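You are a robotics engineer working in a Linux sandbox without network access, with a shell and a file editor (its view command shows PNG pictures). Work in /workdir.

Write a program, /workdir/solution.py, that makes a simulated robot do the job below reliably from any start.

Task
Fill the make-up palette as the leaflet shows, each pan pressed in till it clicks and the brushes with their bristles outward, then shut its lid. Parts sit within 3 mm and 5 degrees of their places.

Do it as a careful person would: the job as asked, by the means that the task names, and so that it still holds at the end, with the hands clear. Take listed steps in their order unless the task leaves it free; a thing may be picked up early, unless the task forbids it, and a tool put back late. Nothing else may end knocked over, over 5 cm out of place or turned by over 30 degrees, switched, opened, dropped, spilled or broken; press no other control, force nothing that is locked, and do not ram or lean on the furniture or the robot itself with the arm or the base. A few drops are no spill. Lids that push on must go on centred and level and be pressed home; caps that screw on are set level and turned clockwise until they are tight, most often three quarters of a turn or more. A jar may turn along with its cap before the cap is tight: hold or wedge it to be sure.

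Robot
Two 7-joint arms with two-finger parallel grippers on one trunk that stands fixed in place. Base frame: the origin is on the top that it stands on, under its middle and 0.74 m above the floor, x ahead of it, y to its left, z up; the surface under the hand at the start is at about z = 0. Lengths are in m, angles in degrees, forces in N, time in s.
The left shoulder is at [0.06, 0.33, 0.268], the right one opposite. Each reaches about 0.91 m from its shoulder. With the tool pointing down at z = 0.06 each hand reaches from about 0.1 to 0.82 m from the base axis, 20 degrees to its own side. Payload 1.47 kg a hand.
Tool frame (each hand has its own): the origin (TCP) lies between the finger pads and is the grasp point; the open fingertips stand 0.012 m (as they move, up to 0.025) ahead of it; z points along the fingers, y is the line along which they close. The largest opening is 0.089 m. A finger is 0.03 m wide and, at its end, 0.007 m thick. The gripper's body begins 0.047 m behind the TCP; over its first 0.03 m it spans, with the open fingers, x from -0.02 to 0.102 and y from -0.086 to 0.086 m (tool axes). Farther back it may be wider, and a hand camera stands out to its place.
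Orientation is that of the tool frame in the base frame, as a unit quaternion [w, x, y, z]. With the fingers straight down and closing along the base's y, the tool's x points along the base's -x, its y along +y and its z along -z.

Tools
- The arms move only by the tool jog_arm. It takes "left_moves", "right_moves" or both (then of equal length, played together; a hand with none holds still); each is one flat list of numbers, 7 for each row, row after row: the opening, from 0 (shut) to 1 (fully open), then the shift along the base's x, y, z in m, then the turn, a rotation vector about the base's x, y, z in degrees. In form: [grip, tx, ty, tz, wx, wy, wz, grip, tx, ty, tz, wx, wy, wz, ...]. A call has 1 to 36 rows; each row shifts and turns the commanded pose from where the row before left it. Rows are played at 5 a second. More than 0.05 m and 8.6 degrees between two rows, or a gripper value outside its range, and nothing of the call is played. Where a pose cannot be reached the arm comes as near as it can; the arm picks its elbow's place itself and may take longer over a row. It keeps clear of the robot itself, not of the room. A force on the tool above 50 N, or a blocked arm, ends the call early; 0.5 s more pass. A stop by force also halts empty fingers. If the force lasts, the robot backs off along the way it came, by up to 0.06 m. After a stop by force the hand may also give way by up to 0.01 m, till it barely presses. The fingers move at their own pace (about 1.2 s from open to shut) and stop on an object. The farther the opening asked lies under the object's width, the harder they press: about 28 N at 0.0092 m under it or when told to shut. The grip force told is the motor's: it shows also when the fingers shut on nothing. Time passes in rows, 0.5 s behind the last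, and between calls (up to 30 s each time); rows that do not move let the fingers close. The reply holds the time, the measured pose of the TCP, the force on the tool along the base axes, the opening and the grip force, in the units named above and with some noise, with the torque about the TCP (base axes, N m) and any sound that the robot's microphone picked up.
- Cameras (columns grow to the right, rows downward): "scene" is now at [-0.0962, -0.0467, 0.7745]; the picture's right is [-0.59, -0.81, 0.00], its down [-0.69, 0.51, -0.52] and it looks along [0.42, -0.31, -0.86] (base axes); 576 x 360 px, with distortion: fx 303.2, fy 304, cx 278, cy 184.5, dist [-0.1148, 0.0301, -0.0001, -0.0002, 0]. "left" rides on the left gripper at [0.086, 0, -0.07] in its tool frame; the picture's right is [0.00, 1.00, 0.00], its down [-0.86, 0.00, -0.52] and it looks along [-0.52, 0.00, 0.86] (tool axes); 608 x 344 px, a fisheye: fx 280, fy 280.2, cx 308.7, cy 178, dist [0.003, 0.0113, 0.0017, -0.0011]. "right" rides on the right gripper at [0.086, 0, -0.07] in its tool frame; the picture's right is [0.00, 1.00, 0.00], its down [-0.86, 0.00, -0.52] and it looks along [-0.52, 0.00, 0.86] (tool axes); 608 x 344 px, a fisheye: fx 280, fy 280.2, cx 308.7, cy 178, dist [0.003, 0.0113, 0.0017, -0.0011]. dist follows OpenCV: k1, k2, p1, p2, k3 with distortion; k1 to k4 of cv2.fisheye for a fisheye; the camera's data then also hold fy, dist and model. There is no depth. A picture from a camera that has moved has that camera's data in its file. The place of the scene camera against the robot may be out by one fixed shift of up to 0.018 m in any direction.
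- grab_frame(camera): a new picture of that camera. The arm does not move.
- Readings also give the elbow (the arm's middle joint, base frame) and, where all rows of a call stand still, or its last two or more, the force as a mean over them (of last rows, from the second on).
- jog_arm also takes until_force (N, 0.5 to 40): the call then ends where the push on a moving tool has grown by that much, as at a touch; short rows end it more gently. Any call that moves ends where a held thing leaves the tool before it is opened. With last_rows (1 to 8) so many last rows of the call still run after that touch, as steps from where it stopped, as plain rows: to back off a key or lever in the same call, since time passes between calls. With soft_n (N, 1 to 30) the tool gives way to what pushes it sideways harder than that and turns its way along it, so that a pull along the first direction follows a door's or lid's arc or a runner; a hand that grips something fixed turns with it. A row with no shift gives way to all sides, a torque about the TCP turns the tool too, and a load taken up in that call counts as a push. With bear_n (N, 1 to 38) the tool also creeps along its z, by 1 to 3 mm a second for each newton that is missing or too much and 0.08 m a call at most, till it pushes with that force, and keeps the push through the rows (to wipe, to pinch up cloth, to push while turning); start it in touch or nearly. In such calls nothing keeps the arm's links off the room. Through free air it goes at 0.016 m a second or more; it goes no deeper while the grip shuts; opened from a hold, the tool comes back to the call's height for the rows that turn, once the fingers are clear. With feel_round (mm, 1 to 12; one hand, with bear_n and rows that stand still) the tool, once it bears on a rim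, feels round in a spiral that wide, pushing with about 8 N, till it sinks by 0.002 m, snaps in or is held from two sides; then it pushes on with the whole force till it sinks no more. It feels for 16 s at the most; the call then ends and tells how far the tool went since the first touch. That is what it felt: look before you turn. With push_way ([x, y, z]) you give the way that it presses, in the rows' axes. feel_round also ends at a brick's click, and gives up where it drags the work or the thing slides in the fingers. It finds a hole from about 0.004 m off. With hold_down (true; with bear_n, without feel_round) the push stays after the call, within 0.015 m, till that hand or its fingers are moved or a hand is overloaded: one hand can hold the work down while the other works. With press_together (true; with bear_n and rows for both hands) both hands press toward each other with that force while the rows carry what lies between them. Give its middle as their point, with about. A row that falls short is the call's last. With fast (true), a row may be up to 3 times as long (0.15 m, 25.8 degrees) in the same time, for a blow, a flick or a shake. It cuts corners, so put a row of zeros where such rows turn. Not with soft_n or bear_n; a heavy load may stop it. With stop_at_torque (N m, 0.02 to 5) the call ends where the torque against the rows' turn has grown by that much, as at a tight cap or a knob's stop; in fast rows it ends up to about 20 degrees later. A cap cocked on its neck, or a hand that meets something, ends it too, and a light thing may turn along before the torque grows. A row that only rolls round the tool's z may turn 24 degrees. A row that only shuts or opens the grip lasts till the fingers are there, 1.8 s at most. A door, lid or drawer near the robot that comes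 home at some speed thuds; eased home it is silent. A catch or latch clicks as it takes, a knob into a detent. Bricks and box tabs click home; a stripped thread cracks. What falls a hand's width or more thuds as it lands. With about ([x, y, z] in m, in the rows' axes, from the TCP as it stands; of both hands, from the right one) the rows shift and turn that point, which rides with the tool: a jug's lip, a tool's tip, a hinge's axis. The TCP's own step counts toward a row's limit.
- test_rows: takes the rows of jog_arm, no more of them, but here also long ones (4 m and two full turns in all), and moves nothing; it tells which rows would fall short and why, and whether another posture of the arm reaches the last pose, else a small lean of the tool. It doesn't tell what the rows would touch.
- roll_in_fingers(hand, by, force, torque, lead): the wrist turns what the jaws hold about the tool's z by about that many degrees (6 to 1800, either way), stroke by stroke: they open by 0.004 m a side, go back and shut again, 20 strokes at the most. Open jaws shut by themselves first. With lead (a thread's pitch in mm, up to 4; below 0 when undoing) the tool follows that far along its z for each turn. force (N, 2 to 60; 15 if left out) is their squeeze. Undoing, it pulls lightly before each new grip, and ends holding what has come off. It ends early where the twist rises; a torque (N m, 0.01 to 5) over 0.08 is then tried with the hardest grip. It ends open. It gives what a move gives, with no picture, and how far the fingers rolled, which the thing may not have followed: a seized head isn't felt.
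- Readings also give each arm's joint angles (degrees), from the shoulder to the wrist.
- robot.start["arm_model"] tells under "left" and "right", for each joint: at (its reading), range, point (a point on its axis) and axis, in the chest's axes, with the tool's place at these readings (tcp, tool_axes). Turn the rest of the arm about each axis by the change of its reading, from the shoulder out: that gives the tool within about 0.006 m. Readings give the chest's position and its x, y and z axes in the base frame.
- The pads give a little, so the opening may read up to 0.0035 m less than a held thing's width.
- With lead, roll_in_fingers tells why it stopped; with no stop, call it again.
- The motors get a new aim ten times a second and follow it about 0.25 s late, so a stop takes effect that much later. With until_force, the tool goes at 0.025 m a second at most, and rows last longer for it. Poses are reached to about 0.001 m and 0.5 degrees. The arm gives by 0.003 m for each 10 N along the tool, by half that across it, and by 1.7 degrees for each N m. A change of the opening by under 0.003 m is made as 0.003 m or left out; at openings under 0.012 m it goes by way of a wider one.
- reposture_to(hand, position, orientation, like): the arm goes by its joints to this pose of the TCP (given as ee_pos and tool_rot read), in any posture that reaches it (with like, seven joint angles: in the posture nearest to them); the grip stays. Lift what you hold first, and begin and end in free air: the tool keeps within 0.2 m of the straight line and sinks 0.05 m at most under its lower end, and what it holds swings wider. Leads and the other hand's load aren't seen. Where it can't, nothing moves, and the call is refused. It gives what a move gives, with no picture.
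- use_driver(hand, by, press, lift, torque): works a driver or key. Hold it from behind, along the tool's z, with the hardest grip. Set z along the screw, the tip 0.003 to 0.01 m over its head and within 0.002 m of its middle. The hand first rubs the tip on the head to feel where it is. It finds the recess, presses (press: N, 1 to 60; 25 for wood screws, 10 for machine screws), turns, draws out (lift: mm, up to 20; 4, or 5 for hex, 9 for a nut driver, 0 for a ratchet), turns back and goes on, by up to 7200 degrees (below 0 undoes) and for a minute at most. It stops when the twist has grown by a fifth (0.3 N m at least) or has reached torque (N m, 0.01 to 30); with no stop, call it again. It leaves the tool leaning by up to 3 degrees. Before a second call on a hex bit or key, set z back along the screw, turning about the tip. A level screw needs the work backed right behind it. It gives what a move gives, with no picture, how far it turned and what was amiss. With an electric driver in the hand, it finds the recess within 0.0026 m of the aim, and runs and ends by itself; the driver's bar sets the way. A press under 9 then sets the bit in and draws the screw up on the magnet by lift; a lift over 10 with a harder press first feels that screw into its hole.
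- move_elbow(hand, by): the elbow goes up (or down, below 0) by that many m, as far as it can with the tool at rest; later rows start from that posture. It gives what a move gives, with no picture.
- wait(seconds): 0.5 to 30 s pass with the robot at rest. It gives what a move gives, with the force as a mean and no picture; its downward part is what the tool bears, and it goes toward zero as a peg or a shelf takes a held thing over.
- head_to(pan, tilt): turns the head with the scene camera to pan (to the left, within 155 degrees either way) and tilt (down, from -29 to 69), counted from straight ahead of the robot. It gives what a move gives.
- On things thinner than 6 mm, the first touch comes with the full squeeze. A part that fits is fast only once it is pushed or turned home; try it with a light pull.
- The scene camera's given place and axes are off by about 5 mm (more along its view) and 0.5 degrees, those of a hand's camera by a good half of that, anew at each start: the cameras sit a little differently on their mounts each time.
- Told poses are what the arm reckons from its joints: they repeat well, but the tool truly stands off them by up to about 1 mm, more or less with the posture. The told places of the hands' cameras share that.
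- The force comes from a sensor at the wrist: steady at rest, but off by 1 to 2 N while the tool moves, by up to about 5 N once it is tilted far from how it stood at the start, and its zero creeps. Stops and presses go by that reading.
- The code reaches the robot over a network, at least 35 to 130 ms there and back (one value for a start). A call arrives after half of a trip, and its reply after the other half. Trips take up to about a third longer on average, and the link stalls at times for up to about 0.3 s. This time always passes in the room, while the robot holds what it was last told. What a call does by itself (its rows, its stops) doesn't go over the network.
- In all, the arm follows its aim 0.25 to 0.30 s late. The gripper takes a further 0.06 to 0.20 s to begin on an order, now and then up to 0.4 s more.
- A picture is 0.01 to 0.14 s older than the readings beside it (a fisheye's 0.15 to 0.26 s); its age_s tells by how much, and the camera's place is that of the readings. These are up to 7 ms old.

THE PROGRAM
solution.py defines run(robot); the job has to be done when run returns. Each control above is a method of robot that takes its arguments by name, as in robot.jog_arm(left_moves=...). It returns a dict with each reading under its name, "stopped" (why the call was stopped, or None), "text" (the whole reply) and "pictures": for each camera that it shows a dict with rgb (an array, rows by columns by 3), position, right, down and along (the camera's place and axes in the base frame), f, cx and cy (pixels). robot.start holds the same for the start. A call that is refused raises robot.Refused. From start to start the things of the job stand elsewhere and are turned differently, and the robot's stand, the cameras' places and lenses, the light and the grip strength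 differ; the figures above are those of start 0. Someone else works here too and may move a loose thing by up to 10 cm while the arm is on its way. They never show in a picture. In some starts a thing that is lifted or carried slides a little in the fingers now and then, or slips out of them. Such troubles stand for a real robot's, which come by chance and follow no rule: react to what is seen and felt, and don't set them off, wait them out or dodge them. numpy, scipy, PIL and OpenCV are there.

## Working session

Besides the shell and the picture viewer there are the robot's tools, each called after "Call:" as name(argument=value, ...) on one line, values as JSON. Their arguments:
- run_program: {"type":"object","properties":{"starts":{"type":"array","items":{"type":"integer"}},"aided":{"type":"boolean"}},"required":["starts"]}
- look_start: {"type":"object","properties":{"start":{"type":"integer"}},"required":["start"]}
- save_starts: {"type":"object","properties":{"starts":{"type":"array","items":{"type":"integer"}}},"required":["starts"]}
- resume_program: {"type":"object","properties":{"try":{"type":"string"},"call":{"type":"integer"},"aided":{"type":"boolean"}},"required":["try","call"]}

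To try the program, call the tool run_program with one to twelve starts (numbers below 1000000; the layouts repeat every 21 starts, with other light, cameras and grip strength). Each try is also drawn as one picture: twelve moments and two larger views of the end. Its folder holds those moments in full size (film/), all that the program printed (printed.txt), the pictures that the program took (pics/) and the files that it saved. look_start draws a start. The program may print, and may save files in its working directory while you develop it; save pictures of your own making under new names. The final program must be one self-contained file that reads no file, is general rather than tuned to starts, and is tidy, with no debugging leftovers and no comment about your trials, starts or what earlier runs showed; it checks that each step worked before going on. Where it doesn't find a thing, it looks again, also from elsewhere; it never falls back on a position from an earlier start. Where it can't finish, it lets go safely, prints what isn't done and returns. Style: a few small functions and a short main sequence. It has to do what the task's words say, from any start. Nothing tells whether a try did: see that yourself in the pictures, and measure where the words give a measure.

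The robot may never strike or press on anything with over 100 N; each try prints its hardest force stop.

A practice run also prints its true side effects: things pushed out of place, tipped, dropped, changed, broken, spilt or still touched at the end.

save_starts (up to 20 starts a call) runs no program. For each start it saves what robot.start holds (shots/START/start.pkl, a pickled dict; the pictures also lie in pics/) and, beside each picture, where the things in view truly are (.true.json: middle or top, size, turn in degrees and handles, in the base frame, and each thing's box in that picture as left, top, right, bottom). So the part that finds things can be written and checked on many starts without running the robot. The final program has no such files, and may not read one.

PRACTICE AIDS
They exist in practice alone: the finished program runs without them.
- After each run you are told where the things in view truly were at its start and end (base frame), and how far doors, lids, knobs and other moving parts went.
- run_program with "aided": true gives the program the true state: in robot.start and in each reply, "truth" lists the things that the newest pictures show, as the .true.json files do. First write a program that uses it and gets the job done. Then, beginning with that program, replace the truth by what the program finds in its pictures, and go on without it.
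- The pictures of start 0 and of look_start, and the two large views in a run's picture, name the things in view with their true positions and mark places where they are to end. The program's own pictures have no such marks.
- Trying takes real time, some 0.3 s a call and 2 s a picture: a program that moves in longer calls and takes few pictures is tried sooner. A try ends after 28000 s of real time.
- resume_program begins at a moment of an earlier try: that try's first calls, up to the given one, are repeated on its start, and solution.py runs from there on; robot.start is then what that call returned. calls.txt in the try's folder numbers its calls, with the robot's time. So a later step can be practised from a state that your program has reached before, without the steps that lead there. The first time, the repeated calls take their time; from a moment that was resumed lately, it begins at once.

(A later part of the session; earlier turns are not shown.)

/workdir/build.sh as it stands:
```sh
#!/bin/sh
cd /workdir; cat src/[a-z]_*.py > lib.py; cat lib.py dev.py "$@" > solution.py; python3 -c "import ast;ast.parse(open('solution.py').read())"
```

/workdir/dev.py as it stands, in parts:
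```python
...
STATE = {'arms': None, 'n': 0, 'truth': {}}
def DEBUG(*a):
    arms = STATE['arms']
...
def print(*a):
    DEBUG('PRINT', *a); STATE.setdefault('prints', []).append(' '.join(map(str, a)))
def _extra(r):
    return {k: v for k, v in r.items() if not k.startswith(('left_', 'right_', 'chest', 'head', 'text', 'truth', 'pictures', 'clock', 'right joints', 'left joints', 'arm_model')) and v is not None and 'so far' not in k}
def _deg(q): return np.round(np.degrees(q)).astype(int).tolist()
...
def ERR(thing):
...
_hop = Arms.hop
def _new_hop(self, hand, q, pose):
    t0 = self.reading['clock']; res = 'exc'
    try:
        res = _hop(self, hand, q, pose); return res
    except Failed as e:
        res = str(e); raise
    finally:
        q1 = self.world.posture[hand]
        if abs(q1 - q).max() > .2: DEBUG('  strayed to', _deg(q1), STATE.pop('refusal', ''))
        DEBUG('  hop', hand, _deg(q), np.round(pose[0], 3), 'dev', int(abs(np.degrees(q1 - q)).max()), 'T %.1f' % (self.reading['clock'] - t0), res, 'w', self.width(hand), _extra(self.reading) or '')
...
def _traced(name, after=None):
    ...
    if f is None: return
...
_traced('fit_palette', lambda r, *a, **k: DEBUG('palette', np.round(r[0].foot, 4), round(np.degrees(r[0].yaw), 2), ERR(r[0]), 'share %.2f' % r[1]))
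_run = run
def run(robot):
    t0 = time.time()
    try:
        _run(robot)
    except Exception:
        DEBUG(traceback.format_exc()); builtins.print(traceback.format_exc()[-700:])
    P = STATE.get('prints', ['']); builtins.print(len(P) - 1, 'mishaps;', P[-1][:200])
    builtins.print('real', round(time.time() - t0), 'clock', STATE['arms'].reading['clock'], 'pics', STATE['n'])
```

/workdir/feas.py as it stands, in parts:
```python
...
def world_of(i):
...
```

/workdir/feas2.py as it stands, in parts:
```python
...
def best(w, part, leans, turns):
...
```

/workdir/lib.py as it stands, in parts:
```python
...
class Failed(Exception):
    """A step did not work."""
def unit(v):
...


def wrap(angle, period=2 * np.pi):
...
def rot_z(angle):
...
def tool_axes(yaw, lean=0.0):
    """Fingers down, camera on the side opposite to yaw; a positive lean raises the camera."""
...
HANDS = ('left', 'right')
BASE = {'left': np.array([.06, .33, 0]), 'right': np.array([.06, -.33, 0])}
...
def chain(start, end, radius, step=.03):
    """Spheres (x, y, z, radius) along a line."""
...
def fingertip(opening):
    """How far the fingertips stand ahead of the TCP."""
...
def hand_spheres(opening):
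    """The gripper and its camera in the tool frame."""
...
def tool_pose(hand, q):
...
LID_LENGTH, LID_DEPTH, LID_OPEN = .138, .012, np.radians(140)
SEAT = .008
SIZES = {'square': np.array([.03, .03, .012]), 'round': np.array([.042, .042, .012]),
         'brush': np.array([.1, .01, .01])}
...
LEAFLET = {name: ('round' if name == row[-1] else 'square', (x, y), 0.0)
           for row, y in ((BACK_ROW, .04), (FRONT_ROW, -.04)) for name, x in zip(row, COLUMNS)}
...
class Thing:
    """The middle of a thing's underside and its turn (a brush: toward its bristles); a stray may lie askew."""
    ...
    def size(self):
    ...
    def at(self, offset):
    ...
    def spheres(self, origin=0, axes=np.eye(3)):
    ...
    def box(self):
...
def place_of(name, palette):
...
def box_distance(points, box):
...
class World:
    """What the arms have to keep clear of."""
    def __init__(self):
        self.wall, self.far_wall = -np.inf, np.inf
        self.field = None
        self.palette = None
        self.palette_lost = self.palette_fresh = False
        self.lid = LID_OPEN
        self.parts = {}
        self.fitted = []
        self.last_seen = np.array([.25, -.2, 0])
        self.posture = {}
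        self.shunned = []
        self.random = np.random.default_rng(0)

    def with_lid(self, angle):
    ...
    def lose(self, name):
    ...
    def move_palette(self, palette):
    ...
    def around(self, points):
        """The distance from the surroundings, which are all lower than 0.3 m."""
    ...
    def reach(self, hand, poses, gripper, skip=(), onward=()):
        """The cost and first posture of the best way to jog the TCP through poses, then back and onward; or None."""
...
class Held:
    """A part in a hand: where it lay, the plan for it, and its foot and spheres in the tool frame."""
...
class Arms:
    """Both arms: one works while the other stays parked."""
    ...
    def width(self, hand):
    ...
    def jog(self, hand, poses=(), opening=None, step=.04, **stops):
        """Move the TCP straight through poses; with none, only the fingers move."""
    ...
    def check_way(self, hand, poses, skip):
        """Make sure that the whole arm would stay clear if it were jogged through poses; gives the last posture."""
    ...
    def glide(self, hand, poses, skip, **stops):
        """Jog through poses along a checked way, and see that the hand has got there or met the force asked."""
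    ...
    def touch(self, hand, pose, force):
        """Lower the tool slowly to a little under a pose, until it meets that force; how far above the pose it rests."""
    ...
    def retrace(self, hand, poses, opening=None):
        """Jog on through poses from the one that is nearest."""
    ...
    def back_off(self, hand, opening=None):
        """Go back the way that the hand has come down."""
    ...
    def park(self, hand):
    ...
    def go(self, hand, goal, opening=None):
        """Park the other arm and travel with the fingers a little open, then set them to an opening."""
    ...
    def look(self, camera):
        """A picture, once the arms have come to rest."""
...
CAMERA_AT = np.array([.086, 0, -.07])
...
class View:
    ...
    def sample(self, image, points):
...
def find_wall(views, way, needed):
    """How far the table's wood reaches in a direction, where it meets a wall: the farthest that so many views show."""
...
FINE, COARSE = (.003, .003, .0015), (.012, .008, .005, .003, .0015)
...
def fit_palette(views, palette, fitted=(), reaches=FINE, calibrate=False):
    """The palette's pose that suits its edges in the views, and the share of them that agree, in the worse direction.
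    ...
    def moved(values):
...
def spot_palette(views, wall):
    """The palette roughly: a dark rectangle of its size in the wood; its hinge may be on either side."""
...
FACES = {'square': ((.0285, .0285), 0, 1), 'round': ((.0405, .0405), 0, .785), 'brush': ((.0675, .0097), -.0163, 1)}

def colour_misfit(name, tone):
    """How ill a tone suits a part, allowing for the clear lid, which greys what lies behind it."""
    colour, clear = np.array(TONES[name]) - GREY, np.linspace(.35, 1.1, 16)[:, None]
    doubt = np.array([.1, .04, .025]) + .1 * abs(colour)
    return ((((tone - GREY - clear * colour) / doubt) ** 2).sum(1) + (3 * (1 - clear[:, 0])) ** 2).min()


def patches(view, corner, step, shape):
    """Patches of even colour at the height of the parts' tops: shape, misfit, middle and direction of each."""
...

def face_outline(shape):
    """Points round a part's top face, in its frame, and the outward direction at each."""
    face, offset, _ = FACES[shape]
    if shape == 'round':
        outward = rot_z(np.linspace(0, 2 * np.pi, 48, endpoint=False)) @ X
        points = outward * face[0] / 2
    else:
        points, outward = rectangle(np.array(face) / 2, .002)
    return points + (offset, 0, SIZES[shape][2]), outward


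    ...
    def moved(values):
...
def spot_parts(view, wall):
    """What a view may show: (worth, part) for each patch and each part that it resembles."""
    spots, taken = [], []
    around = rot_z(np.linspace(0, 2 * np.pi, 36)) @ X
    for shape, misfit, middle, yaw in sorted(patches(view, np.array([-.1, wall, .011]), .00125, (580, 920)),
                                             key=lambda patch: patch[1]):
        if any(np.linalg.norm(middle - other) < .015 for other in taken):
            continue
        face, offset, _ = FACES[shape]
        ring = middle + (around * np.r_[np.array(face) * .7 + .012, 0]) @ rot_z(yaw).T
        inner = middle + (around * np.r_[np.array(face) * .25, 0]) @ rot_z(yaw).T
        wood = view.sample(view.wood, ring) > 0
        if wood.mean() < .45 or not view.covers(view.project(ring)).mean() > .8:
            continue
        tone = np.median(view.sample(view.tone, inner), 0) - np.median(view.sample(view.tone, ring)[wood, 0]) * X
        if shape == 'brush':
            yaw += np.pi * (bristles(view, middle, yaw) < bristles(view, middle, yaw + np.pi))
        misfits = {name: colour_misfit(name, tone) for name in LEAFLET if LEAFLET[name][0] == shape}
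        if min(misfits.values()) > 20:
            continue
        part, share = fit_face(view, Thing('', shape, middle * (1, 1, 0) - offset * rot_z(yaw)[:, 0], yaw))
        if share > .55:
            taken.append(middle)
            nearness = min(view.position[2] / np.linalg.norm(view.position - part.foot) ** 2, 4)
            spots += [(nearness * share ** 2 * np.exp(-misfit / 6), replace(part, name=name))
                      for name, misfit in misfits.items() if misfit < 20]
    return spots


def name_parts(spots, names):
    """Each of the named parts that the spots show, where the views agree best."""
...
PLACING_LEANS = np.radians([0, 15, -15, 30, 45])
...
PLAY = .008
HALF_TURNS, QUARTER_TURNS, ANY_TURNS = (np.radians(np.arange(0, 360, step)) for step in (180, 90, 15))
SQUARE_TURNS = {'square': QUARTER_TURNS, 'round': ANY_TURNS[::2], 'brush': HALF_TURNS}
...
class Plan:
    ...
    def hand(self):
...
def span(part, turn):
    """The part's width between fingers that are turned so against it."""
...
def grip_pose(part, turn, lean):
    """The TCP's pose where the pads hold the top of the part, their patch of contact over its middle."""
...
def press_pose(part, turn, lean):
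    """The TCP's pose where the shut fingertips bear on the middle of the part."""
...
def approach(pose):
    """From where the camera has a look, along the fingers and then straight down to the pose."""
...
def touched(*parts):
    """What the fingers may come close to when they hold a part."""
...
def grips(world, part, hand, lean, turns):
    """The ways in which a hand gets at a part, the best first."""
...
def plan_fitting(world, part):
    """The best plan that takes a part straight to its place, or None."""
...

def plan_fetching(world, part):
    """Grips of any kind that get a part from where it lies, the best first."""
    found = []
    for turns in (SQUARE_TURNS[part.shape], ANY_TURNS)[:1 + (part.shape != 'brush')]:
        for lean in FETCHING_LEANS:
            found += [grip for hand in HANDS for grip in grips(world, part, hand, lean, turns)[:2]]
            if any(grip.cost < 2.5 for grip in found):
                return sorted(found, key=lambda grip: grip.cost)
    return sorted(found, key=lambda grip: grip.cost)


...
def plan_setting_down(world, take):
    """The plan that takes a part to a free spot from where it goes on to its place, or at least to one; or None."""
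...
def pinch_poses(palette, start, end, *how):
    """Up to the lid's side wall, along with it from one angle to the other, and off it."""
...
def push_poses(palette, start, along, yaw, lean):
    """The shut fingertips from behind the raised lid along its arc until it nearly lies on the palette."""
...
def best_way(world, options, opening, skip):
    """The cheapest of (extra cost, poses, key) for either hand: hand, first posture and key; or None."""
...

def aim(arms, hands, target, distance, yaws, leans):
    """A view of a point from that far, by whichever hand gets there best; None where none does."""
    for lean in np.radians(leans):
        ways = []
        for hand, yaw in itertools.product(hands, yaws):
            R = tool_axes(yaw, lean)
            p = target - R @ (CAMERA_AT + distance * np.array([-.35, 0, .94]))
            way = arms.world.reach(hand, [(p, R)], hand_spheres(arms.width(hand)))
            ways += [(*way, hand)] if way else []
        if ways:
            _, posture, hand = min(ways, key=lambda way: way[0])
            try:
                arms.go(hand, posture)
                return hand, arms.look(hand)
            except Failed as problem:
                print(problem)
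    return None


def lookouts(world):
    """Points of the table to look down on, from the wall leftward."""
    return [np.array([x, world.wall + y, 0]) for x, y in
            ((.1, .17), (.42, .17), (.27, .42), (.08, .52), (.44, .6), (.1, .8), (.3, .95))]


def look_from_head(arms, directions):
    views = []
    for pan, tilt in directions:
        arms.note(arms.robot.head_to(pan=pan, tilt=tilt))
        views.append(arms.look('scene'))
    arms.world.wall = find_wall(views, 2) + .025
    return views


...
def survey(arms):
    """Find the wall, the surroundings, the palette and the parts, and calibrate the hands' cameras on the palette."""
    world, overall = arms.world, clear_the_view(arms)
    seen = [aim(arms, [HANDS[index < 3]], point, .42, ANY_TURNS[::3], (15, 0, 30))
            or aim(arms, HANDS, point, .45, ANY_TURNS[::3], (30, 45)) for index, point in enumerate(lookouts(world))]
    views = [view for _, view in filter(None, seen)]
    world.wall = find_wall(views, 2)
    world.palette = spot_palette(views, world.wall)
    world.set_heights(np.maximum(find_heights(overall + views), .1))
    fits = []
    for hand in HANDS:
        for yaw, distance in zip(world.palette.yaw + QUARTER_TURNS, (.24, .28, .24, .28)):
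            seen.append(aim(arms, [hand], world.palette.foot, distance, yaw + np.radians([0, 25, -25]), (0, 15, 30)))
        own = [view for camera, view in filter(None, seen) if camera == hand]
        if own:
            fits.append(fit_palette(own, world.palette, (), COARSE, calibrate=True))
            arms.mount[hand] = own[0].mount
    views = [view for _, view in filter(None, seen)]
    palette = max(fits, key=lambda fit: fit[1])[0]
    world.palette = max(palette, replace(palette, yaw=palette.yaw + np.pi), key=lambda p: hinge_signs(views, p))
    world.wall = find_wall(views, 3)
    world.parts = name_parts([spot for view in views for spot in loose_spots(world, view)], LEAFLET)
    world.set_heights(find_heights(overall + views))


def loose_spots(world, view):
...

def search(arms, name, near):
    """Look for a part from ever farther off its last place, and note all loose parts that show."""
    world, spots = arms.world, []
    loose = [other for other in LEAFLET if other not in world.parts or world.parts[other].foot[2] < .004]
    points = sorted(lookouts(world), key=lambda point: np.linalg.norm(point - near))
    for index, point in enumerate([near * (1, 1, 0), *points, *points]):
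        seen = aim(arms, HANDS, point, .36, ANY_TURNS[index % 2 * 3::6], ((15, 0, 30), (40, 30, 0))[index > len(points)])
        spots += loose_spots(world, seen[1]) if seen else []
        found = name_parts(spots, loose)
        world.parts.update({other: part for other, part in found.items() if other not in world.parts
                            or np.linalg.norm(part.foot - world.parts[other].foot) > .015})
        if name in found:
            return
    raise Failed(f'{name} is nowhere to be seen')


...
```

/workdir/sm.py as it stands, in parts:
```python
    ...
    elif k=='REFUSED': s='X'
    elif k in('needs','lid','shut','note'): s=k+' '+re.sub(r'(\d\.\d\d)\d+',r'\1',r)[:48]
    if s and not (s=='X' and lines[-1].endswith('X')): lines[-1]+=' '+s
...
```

```bash
cd /workdir && cat f1.txt | grep "^10"; cat > t42.py <<'E'
from feas import *
for i in range(20):
    w=world_of(i); w.far_wall=.72; p0=w.palette; out=[]
    for shift in (0,.015,.03):
        w.fitted=[]; w.parts={}; w.move_palette(replace(p0,foot=p0.foot+shift*X)); row=[]
        for n in LEAFLET:
            pl=place_of(n,w.palette); best=None
            for lean in PLACING_LEANS:
                g=[x for h in HANDS for x in grips(w,pl,h,lean,SQUARE_TURNS[pl.shape][::1+(pl.shape=='round')])]
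                for x in g:
                    if best is None or x.cost<best.cost: best=x
                if best and best.cost<1.8: break
            if not best or best.cost>2: row.append(n[:4]+(':%s%d/%.1f'%(best.hand[0],np.degrees(best.lean),best.cost) if best else ':NONE'))
            w.fitted.append(n); w.move_palette(w.palette)
        out.append(' '.join(row))
        if not row: break
    print(i,p0.foot[:2].round(3),round(np.degrees(p0.yaw)),' || '.join(out),flush=True)
E
python3 t42.py
```

```text
10 T48/19 peta[88 R45/150 n26 c3.6]R0/180 n14 c1.6; frosR45/180 n17 c3.1; moss[140 R55/180 n14 c7.1]R14/180 n13 c1.5; whit[140 R0/0 n27 c2.8]R14/180 n13 c1.9
0 [ 0.279 -0.269] -84 
1 [ 0.278 -0.069] -108 
2 [ 0.251 -0.084] -88 
3 [ 0.254 -0.156] -93 
4 [ 0.26  -0.377] -85 slat:l29/2.5 moss:r45/2.4 lago:r29/2.1 || slat:l29/2.3 moss:r29/2.3 || moss:l0/2.1
5 [ 0.265 -0.439] -105 moss:l14/2.3 || 
6 [ 0.282 -0.297] -92 
7 [ 0.271 -0.073] -87 
8 [ 0.207 -0.149] -87 popp:r45/2.4 || popp:r29/2.2 || 
9 [ 0.325 -0.204] 175 
10 [ 0.235 -0.159] -87 
11 [ 0.296 -0.185] 12 
12 [ 0.263 -0.176] -90 
13 [ 0.286 -0.197] -84 
14 [ 0.284 -0.124] -92 
15 [ 0.285 -0.089] -103 
16 [ 0.282 -0.341] 160 peta:r45/3.1 || peta:l-14/2.2 || 
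17 [ 0.221 -0.395] -92 slat:NONE moss:r45/3.3 lago:r45/2.4 navy:r29/2.0 pink:l29/2.1 || slat:r45/4.1 moss:r45/2.9 lago:r45/2.2 || slat:l29/2.6 moss:r45/2.6 lago:r29/2.2
18 [ 0.249 -0.188] -88 
19 [ 0.289 -0.177] -101 
```

```bash
cd /workdir && python3 - <<'E'
def sub(path, old, new, count=1):
    s=open(path).read(); assert old in s, (path, old[:60]); open(path,'w').write(s.replace(old,new,count))
def between(path, a, b, new):
    s=open(path).read(); i=s.index(a); j=s.index(b,i) if b else len(s); open(path,'w').write(s[:i]+new+s[j:])
F='src/f_parts.py'
sub(F, """        inner = middle + (around * np.r_[np.array(face) * .25, 0]) @ rot_z(yaw).T
""", "")
sub(F, "tone = np.median(view.sample(view.tone, inner), 0) - np.median", "tone = face_tone(view, shape, middle, yaw) - np.median")
sub(F, "    around = rot_z(np.linspace(0, 2 * np.pi, 36)) @ X\n", "")
sub(F, "(around * np.r_[np.array(face) * .7", "(CIRCLE * np.r_[np.array(face) * .7")
sub(F, "\n\ndef colour_misfit", "\nCIRCLE = rot_z(np.linspace(0, 2 * np.pi, 36)) @ X\n\n\ndef colour_misfit")
sub(F, "def face_outline(", '''def face_tone(view, shape, middle, yaw):
    return np.median(view.sample(view.tone, middle + (CIRCLE * np.r_[FACES[shape][0], 0] / 4) @ rot_z(yaw).T), 0)


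def face_outline(''')
open(F,'a').write('''

def sightlines(view, name, near):
    """From the camera to each patch near a point that looks like a part: misfit, origin, direction and the patch's turn."""
    lines = []
    for shape, misfit, middle, yaw in patches(view, near * (1, 1, 0) + (-.2, -.2, .02), .001, (400, 400)):
        if shape == LEAFLET[name][0] and (colour := colour_misfit(name, face_tone(view, shape, middle, yaw))) < 20:
            lines.append((misfit + colour, view.position, unit(middle - view.position), yaw))
    return lines


def spot_stray(world, name, lines):
    """A part that may lie on the palette or askew, from where the sightlines of two views meet; or None."""
    shape, found = LEAFLET[name][0], []
    tops = [part.at((FACES[part.shape][1], 0, part.size[2])) for part in world.parts.values()]
    for (misfit, a, u, yaw), (other_misfit, b, v, other_yaw) in itertools.combinations(lines, 2):
        if np.linalg.norm(np.cross(u, v)) < .3:
            continue
        s, t = np.linalg.lstsq(np.c_[u, -v], b - a, rcond=None)[0]
        top, gap = (a + s * u + b + t * v) / 2, np.linalg.norm(a + s * u - b - t * v)
        foot = top - SIZES[shape][2] * Z
        lowest = SEAT - .004 if box_distance(top * (1, 1, 0), world.palette.box()) < 0 else -.004
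        if (gap < .004 and lowest < foot[2] < .035 and world.around(top[None])[0] > 0
                and all(np.linalg.norm(top - known) > .007 for known in tops)):
            yaw += wrap(other_yaw - yaw, np.pi if shape == 'brush' else np.pi / 2) / 2
            stray = Thing(name, shape, np.maximum(foot, (-1, -1, 0)), yaw, stray=True)
            found.append((misfit + other_misfit + (gap / .001) ** 2, stray))
    return min(found, key=lambda pair: pair[0])[1] if found else None
''')
P='src/g_plan.py'
sub(P, "def plan_fetching(", '''def plan_pressing(world, name):
    """The first good grip with which a hand gets at a part's place, else the best; or None."""
    place, found = place_of(name, world.palette), []
    for lean, hand in itertools.product(PLACING_LEANS, HANDS):
        found += grips(world, place, hand, lean, SQUARE_TURNS[place.shape])
        if any(grip.cost < 2 for grip in found):
            break
    return min(found, key=lambda grip: grip.cost, default=None)


def plan_fetching(''')
sub('src/c_world.py', "self.palette_lost = self.palette_fresh = False", "self.palette_lost = self.palette_fresh = self.palette_shifted = False")

J='src/h_job.py'
between(J, "def aim(", "def lookouts(", '''def aim(arms, hands, target, distance, yaws, leans):
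    """The hand that gets there best and its view of a point from that far; None where no hand does."""
    for lean in np.radians(leans):
        ways = []
        for hand, yaw in itertools.product(hands, yaws):
            R = tool_axes(yaw, lean)
            p = target - R @ (CAMERA_AT + distance * np.array([-.35, 0, .94]))
            way = arms.world.reach(hand, [(p, R)], hand_spheres(arms.width(hand)) + (0, 0, 0, .02))
            ways += [(*way, hand)] if way and way[0] < 5 else []
        if ways:
            _, posture, hand = min(ways, key=lambda way: way[0])
            try:
                arms.go(hand, posture)
                return hand, arms.look(hand)
            except Failed as problem:
                print(problem)
    return None


def look_around(arms, hands, target, distance):
    """Hands and their views of a point from four sides of the palette, one after the other."""
    for turn, farther in zip(QUARTER_TURNS[[1, 3, 0, 2]], (0, 0, .04, .04)):
        yaws = arms.world.palette.yaw + turn + np.radians([0, 25, -25])
        if seen := aim(arms, hands, target * (1, 1, 0), distance + farther, yaws, (0, 15, 30)):
            yield seen


''')
sub(J, "    arms.world.wall = find_wall(views, 2) + .025\n", "    arms.world.wall, arms.world.far_wall = .025 - find_wall(views, -Y, 2), find_wall(views, X, 2) - .035\n")
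sub(J, "world.wall = find_wall(views, 2)", "world.wall = -find_wall(views, -Y, 2)")
sub(J, "world.wall = find_wall(views, 3)", "world.wall = -find_wall(views, -Y, 3)")
between(J, "        for yaw, distance in zip(world.palette.yaw + QUARTER", "        own = ", "        seen += look_around(arms, [hand], world.palette.foot, .25)\n")
between(J, "def search(", None, '''def note_parts(world, spots):
    """Note the loose parts that have turned up or moved; one that lies where it did keeps its name."""
    known = [part for part in world.parts.values() if part.name not in world.fitted]
    spots = [(worth, part) for worth, part in spots
             if all(other.name == part.name or np.linalg.norm(other.foot - part.foot) > .015 for other in known)]
    for name, part in name_parts(spots, LEAFLET.keys() - world.fitted).items():
        if name not in world.parts or np.linalg.norm(part.foot - world.parts[name].foot) > .015:
            world.parts[name] = part


def search(arms, name):
    """Look for a part from all sides of where it was last, on the table and on the palette, then ever farther off."""
    world, near, spots, lines = arms.world, arms.world.last_seen, [], []
    points = sorted(lookouts(world), key=lambda point: np.linalg.norm(point - near))
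    farther = (aim(arms, HANDS, point, .38, ANY_TURNS[::3], leans) for leans in ((15, 0, 30), (40, 30)) for point in points)
    for _, view in itertools.chain(look_around(arms, HANDS, near, .27), filter(None, farther)):
        spots += loose_spots(world, view)
        note_parts(world, spots)
        if name not in world.parts:
            track_palette(world, [view])
            lines += sightlines(view, name, near)
            if stray := spot_stray(world, name, lines):
                world.parts[name] = stray
        if name in world.parts:
            DEBUG('note found', name, world.parts[name].stray, world.parts[name].foot.round(3), ERR(world.parts[name]))
            return
    raise Failed(f'{name} is nowhere to be seen')


def track_palette(world, views):
    """Note where views show the palette, if that is about where it was; tells whether it is."""
    for reaches, needed, farthest in ((FINE, .45, .005), (COARSE[1:], .55, .015)):
        palette, share = fit_palette(views, world.palette, world.fitted, reaches)
        if share > needed and np.linalg.norm((palette.foot - world.palette.foot)[:2]) < farthest:
            world.move_palette(palette)
            return True
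    return False


def check_palette(arms, hand):
    """Make sure that the palette is still about where it was, unless it has just been found."""
    world = arms.world
    if not track_palette(world, [arms.look(hand)]) and not world.palette_fresh:
        world.palette_lost = True
        raise Failed('the palette is not where it was')


def refind_palette(arms):
    """Find the palette anew, wherever near its last place it may be."""
    world, views = arms.world, []
    for _, view in look_around(arms, HANDS, world.palette.foot, .3):
        views.append(view)
        if len(views) < 2:
            continue
        if not track_palette(world, views):
            rough = spot_palette(views, world.wall)
            rough.yaw = world.palette.yaw + wrap(rough.yaw - world.palette.yaw, np.pi)
            world.move_palette(fit_palette(views, rough, (), COARSE)[0])
        if track_palette(world, views):
            world.palette_lost, world.palette_fresh = False, True
            return
    raise Failed('the palette is not to be seen')


# ---------------------------------------------------------------- handling the parts

def sight(arms, hand, name):
    """Note where the hand's camera sees a part that should lie before it."""
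    world, expected = arms.world, arms.world.parts[name]
    near = [(worth, part) for worth, part in spot_parts(arms.look(hand), world.wall)
            if part.name == name and worth > .2 and np.linalg.norm((part.foot - expected.foot)[:2]) < .025]
    if not near:
        world.lose(name)
        raise Failed(f'{name} is not where it was')
    part = max(near, key=lambda spot: spot[0])[1]
    turned = {'square': wrap(part.yaw - expected.yaw, np.pi / 2), 'round': 0, 'brush': wrap(part.yaw - expected.yaw)}
    world.parts[name] = replace(part, yaw=expected.yaw + turned[part.shape])
    return world.parts[name]


def hover(arms, hand, pose, part):
    """Come down to just above a pose at a part, and note the way back."""
    poses = approach(pose)[:-1]
    arms.retreat[hand] = poses[::-1]
    arms.glide(hand, poses, touched(part))


def pick(arms, plan):
    """Take a part and carry it to above where it goes."""
    world, hand, take, planned = arms.world, plan.hand, plan.take, plan.take.part
    name, opening = planned.name, span(planned, take.turn) + PLAY
    arms.go(hand, take.posture, opening)
    part = planned if planned.stray else sight(arms, hand, name)
    if np.linalg.norm(part.foot - planned.foot) > .008 or abs(part.yaw - planned.yaw) > .15:
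        raise Failed(f'{name} lies otherwise than was planned for')
    down, skip = approach(grip_pose(part, take.turn, take.lean)), touched(part, plan.put.part)
    arms.check_way(hand, [*down, *down[::-1], *plan.carry], skip)
    arms.retreat[hand] = down[-2::-1]
    arms.glide(hand, down, skip, until_force=6)
    world.lose(name)
    if arms.pose(hand)[0][2] < down[-1][0][2] + .003:
        arms.jog(hand, opening=0)
    if not part.size[1] - .004 < arms.width(hand) < opening - .003:
        world.shunned.append(take.posture)
        arms.jog(hand, opening=opening)
        raise Failed(f'the fingers did not get hold of {name}')
    p, R = arms.pose(hand)
    arms.held = Held(part, plan, (part.foot - p) @ R * (1, 0, 1), part.spheres(p, R))
    arms.back_off(hand)
    arms.glide(hand, plan.carry, skip)


def held_pose(arms, there, grip):
    """The TCP's pose that brings the held part there."""
    R = tool_axes(there.yaw + grip.turn, grip.lean)
    return there.foot - R @ arms.held.foot, R


def let_go(arms):
    hand, arms.held = arms.held.plan.hand, None
    arms.jog(hand, opening=arms.width(hand) + PLAY)


def set_down(arms, there, grip):
    """Set the held part down below the hand, and see where it lies."""
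    pose = held_pose(arms, there, grip)
    hover(arms, grip.hand, pose, there)
    arms.touch(grip.hand, pose, 4)
    let_go(arms)
    arms.world.parts[there.name] = there
    arms.back_off(grip.hand)
    sight(arms, grip.hand, there.name)


def lower_in(arms, put):
    """Lower the held part into its well; where it lands on the rim, circle it under a light push till it sinks."""
    world, hand, name = arms.world, put.hand, put.part.name
    check_palette(arms, hand)
    hover(arms, hand, held_pose(arms, place_of(name, world.palette), put), put.part)
    check_palette(arms, hand)
    p, R = held_pose(arms, place_of(name, world.palette), put)
    height, world.palette_fresh = arms.touch(hand, (p, R), 4), False
    DEBUG('touch', name, round(height * 1e3, 1))
    if not -.003 < height < .01:
        world.palette_lost = True
        raise Failed(f'{name} does not meet its well')
    if height > .0022:
        lows = np.linspace(height - .002, max(height - .0045, 0), 13)
        arms.jog(hand, [*((p + .003 * way + low * Z, R) for way, low in zip(CIRCLE[::3], lows)), (p + lows[-1] * Z, R)])
        DEBUG('note rub %.1f' % ((arms.pose(hand)[0][2] - p[2]) * 1e3), arms.reading[hand + '_force'][2])
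    let_go(arms)


def press_home(arms, put, sounds):
    """Shut the fingers over a part in its well and press it till it clicks; a brush only has to lie low."""
    world, hand, place = arms.world, put.hand, place_of(put.part.name, arms.world.palette)
    world.parts[place.name] = replace(place, foot=place.foot + .003 * Z, stray=True)
    p, R = press_pose(place, put.turn, put.lean)
    arms.jog(hand, [(grip_pose(place, put.turn, put.lean)[0] + .018 * Z, R)])
    arms.jog(hand, opening=0)
    for force in (5,) if place.shape == 'brush' else (24, 34):
        height = arms.touch(hand, (p, R), force)
        DEBUG('press', place.name, round(height * 1e3, 1), arms.sounds - sounds)
        if arms.sounds > sounds or height > .003:
            break
    arms.back_off(hand, opening=.03)
    if arms.sounds == sounds and not -.003 < height < .0016:
        raise Failed(f'{place.name} does not go home')
    world.fitted.append(place.name)
    world.move_palette(world.palette)


def insert(arms, plan):
    sounds = arms.sounds
    pick(arms, plan)
    lower_in(arms, plan.put)
    press_home(arms, plan.put, sounds)


def press_stray(arms, name):
    """Press a pan home that has fallen into its own well."""
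    put = plan_pressing(arms.world, name)
    if put:
        arms.go(put.hand, put.posture, span(put.part, put.turn) + PLAY)
        hover(arms, put.hand, grip_pose(put.part, put.turn, put.lean), put.part)
        press_home(arms, put, arms.sounds)


def in_own_well(part, palette):
    offset = part.foot - place_of(part.name, palette).foot
    squarely = part.shape == 'round' or abs(wrap(part.yaw - palette.yaw, np.pi / 2)) < .1
    return part.shape != 'brush' and squarely and np.linalg.norm(offset[:2]) < .004 and offset[2] < .005


def move_aside(arms, name):
    """Take a part in whatever way there is, a stray also by its very top, and set it down where it is easy to take."""
    world, part = arms.world, arms.world.parts[name]
    for higher in (0, .003)[:1 + part.stray]:
        for take in plan_fetching(world, replace(part, foot=part.foot + higher * Z))[:4]:
            if plan := plan_setting_down(world, take):
                DEBUG('note aside', name, take.hand, round(np.degrees(take.lean)), round(plan.take.cost, 1), plan.put.part.foot.round(2))
                pick(arms, plan)
                return set_down(arms, plan.put.part, plan.put)
    world.lose(name)
    raise Failed(f'there is no way to take {name}')


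def shift_palette(arms):
    """Draw the palette by its middle a little away from the arm's base that keeps the hands from a well."""
    world, palette = arms.world, arms.world.palette
    shift = .025 * unit(min((palette.foot - base for base in BASE.values()), key=np.linalg.norm))
    poses = [press_pose(palette, turn, lean) for turn in QUARTER_TURNS for lean in PLACING_LEANS[:3]]
    way = best_way(world, [(0, [*approach((p, R)), (p + shift, R)], (p, R)) for p, R in poses], 0, ['palette'])
    world.palette_shifted = True
    if way:
        hand, posture, (p, R) = way
        arms.go(hand, posture, 0)
        hover(arms, hand, (p, R), replace(palette, foot=SEAT * Z))
        p = p + arms.touch(hand, (p, R), 3) * Z
        world.palette_lost, arms.retreat[hand] = True, [(p + shift + up * Z, R) for up in (.01, .07)]
        arms.jog(hand, [(p - .004 * Z, R), (p + shift - .004 * Z, R)], step=.003)
        world.move_palette(replace(palette, foot=palette.foot + shift))


def recover(arms):
    """After a mishap: come clear, put back what is still held, and find the palette if it has moved."""
    for hand in HANDS:
        arms.back_off(hand)
    if arms.held:
        plan = arms.held.plan
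        arms.retrace(plan.hand, plan.carry[::-1])
        set_down(arms, arms.held.part, plan.take)
    if arms.world.palette_lost:
        refind_palette(arms)


# ---------------------------------------------------------------- the lid

def turn_lid(arms, end):
    """Pinch a side wall of the lid and turn it to an angle, in two goes if need be."""
    world, start = arms.world, arms.world.lid
    refind_palette(arms)
    hows = itertools.product((-1, 1), np.radians([40, 28, 55]), HALF_TURNS)
    way = best_way(world, [(0, pinch_poses(world.palette, start, end, *how), how) for how in hows], .02, ['lid'])
    if way is None:
        if abs(end - start) < .6:
            raise Failed('no hand gets at the lid')
        turn_lid(arms, (start + end) / 2)
        return turn_lid(arms, end)
    hand, posture, how = way
    arms.go(hand, posture, .02)
    DEBUG('lid', hand, how, start, end)
    before, *arc, after = pinch_poses(world.palette, start, end, *how)
    arms.retreat[hand], world.palette_lost = [before], True
    if arms.glide(hand, [before, arc[0]], ['lid'], until_force=4)['stopped']:
        raise Failed('the fingers met the lid too early')
    arms.jog(hand, opening=0)
    held = arms.width(hand) > .001
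    if held:
        reply = arms.jog(hand, arc[1:])
        held = not reply['stopped'] and arms.width(hand) > .001
        world.lid, arms.retreat[hand] = end, [after]
    DEBUG('lid held', held, arms.width(hand), arms.reading['stopped'], arms.reading[hand + '_force'])
    arms.jog(hand, opening=.02)
    if not held:
        raise Failed('the fingers lost the lid')
    return recover(arms)


def shut_lid(arms):
    """Raise the lid upright, push it over and press it till it clicks."""
    world = arms.world
    if world.lid > 1.7:
        turn_lid(arms, np.pi / 2)
    hows = itertools.product((0, -.07, .07), QUARTER_TURNS, np.radians([0, 20, 40]))
    options = [(5 * abs(how[0]) + 1.5 * how[2], push_poses(world.palette, world.lid, *how), how) for how in hows]
    way = best_way(world, options, 0, ['lid', *world.fitted])
    if way is None:
        raise Failed('no hand gets behind the lid')
    hand, posture, how = way
    arms.go(hand, posture, 0)
    poses, sounds = push_poses(world.palette, world.lid, *how), arms.sounds
    p, R = poses[-1]
    reply = arms.glide(hand, poses, ['lid', *world.fitted])
    arms.retreat[hand] = [(p + .06 * Z, R)]
    DEBUG('push', hand, how, reply.get('heard'), reply['stopped'], reply[hand + '_force'])
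    reply = arms.jog(hand, [(p - .03 * Z, R)], step=.003, until_force=15)
    DEBUG('shut', reply.get('heard'), reply[hand + '_force'], arms.pose(hand)[0] + fingertip(0) * R[:, 2])
    arms.back_off(hand, opening=.03)
    if arms.sounds == sounds:
        raise Failed('the lid did not click')
    world.lid = 0


def make_way(arms, name):
    """Free a part that no hand gets at: fetch out all that the lid is in the way of, or move a neighbour."""
    world, needs = arms.world, {}
    loose = [part for part in world.parts.values() if part.name not in world.fitted]
    for part in loose:
        for angle in np.radians([140, 88, 70]):
            if plan_fetching(world.with_lid(angle), part):
                needs[part.name] = angle
                break
    DEBUG('needs', {n: round(np.degrees(a)) for n, a in needs.items() if a < LID_OPEN}, name in needs)
    if name not in needs:
        apart = {part.name: np.linalg.norm(part.foot - world.parts[name].foot) for part in loose if part.name in needs}
        nearest = min(apart, key=apart.get, default=None)
        name = nearest if nearest and apart[nearest] < .09 else name
    if needs.get(name, LID_OPEN) < world.lid:
        turn_lid(arms, min(needs.values()))
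    for other in {name, *(other for other, angle in needs.items() if world.lid <= angle < LID_OPEN)}:
        move_aside(arms, other)


# ---------------------------------------------------------------- the job

def fit_step(arms, name):
    """Do the next thing that brings a part nearer to its place."""
    world, lid_open = arms.world, arms.world.with_lid(LID_OPEN)
    if name not in world.parts:
        search(arms, name)
        return press_stray(arms, name) if in_own_well(world.parts[name], world.palette) else None
    part = world.parts[name]
    plan = None if part.stray else plan_fitting(lid_open, part)
    DEBUG('plan', name, plan and (plan.hand, round(np.degrees(plan.take.lean)), round(np.degrees(plan.put.turn)), round(plan.take.cost, 1)))
    if not plan and not plan_fetching(lid_open, replace(part, foot=part.foot + .003 * part.stray * Z)):
        return make_way(arms, name)
    if world.lid != LID_OPEN:
        return turn_lid(arms, LID_OPEN)
    if plan:
        return insert(arms, plan)
    put = plan_pressing(world, name)
    if (put is None or put.cost > 3.5) and not world.palette_shifted:
        return shift_palette(arms)
    return move_aside(arms, name)


def persist(arms, step, done, tries):
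    """Repeat a step until something is done, and recover from each mishap; tells whether it is done."""
    arms.world.shunned = []
    for _ in range(tries):
        try:
            recover(arms)
            step()
        except Failed as problem:
            print(problem)
        if done():
            return True
    return False


def run(robot):
    world = World()
    arms = Arms(robot, world)
    survey(arms)
    for name in LEAFLET:
        persist(arms, lambda: fit_step(arms, name), lambda: name in world.fitted, 14)
    if len(world.fitted) == len(LEAFLET):
        persist(arms, lambda: shut_lid(arms), lambda: world.lid == 0, 3)
    for hand in HANDS:
        arms.park(hand)
    print('Not done:', [name for name in LEAFLET if name not in world.fitted], world.lid)
''')
D='dev.py'
sub(D,"def _new_hop(self, hand, q, pose):\n    t0 = self.reading['clock']; res = 'exc'","def _new_hop(self, hand, q):\n    t0 = self.reading['clock']; res = 'exc'; pose = tool_pose(hand, q)")
sub(D,"res = _hop(self, hand, q, pose)","res = _hop(self, hand, q)")
sub(D,"STATE.setdefault('prints', []).append(' '.join(map(str, a)))","""STATE.setdefault('prints', []).append(' '.join(map(str, a)))
    P = STATE['prints']
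    if len(P) > STATE.get('max', 14) or STATE['arms'].reading['clock'] > 1900 or sum('nowhere' in p or 'no way to take' in p for p in P) > 1: raise RuntimeError('dev abort')""")
sub(D,"_run = run\n","""_traced('spot_stray', lambda r, *a, **k: r and DEBUG('stray', np.round(r.foot, 4), ERR(r), [t for t in STATE['frame'].get('truth') or [] if t['name'].startswith(r.name.split()[0] + ' ')][:1]))
_run = run
""")
sub(D,"builtins.print(traceback.format_exc()[-700:])","builtins.print(traceback.format_exc()[-300:])")
sub(D,"    builtins.print('real', round(time.time() - t0),","    import resource\n    builtins.print('real', round(time.time() - t0), 'cpu', round(time.process_time()), 'MB', resource.getrusage(0).ru_maxrss // 1024,")
sub('sm.py',"elif k in('needs'","elif k=='stray': s='stray '+(e[0] if e else '')\n    elif k in('needs'")
E
./build.sh; cat fake.py | head -50; python3 -m pyflakes lib.py
```

```text
"""Kinematic stand-in for the robot, for offline planning tests."""
import numpy as np, pickle
from scipy.spatial.transform import Rotation
class Fake:
    class Refused(Exception): pass
    def __init__(s, L, start):
        s.L=L; s.start=start; s.r={k:v for k,v in start.items() if k!='pictures'}; s.n=0; s.dist=0
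        s.q={h:np.radians(L.JOINT_SIGN[h]*np.array(start[h+'_joint angles'])+L.JOINT_ZERO) for h in L.HANDS}
    def reply(s,h):
        p,R=s.L.tool_pose(h,s.q[h]); x,y,z,w=Rotation.from_matrix(R).as_quat(); s.n+=1
        s.r=dict(s.r); s.r.update({h+'_joint angles':list((np.degrees(s.q[h])-s.L.JOINT_ZERO)*s.L.JOINT_SIGN[h]),h+'_ee_pos':list(p),h+'_tool_rot':[w,x,y,z]}); return s.r
    def reposture_to(s,hand,position,orientation,like):
        q=np.radians(s.L.JOINT_SIGN[hand]*np.array(like)+s.L.JOINT_ZERO); s.dist+=abs(q-s.q[hand]).max(); s.q[hand]=q; return s.reply(hand)
    def jog_arm(s,**k):
        h='left' if 'left_moves' in k else 'right'; rows=np.reshape(k[h+'_moves'],(-1,7)); p,R=s.L.tool_pose(h,s.q[h])
        poses=[]
        for r in rows: p=p+r[1:4]; R=s.L.rot(np.radians(r[4:]))@R; poses.append((p,R))
        s.q[h]=s.L.follow(h,s.q[h][None],poses)[-1,0]; s.r[h+'_width']=rows[-1,0]*.089; return s.reply(h)
python3.13: No module named pyflakes
```

```bash
cd /workdir && sed -i 's/hover(arms, hand, (p, R), replace(palette, foot=SEAT \* Z))/hover(arms, hand, (p, R), palette)/' src/h_job.py && ./build.sh
```

```text
(no output)
```

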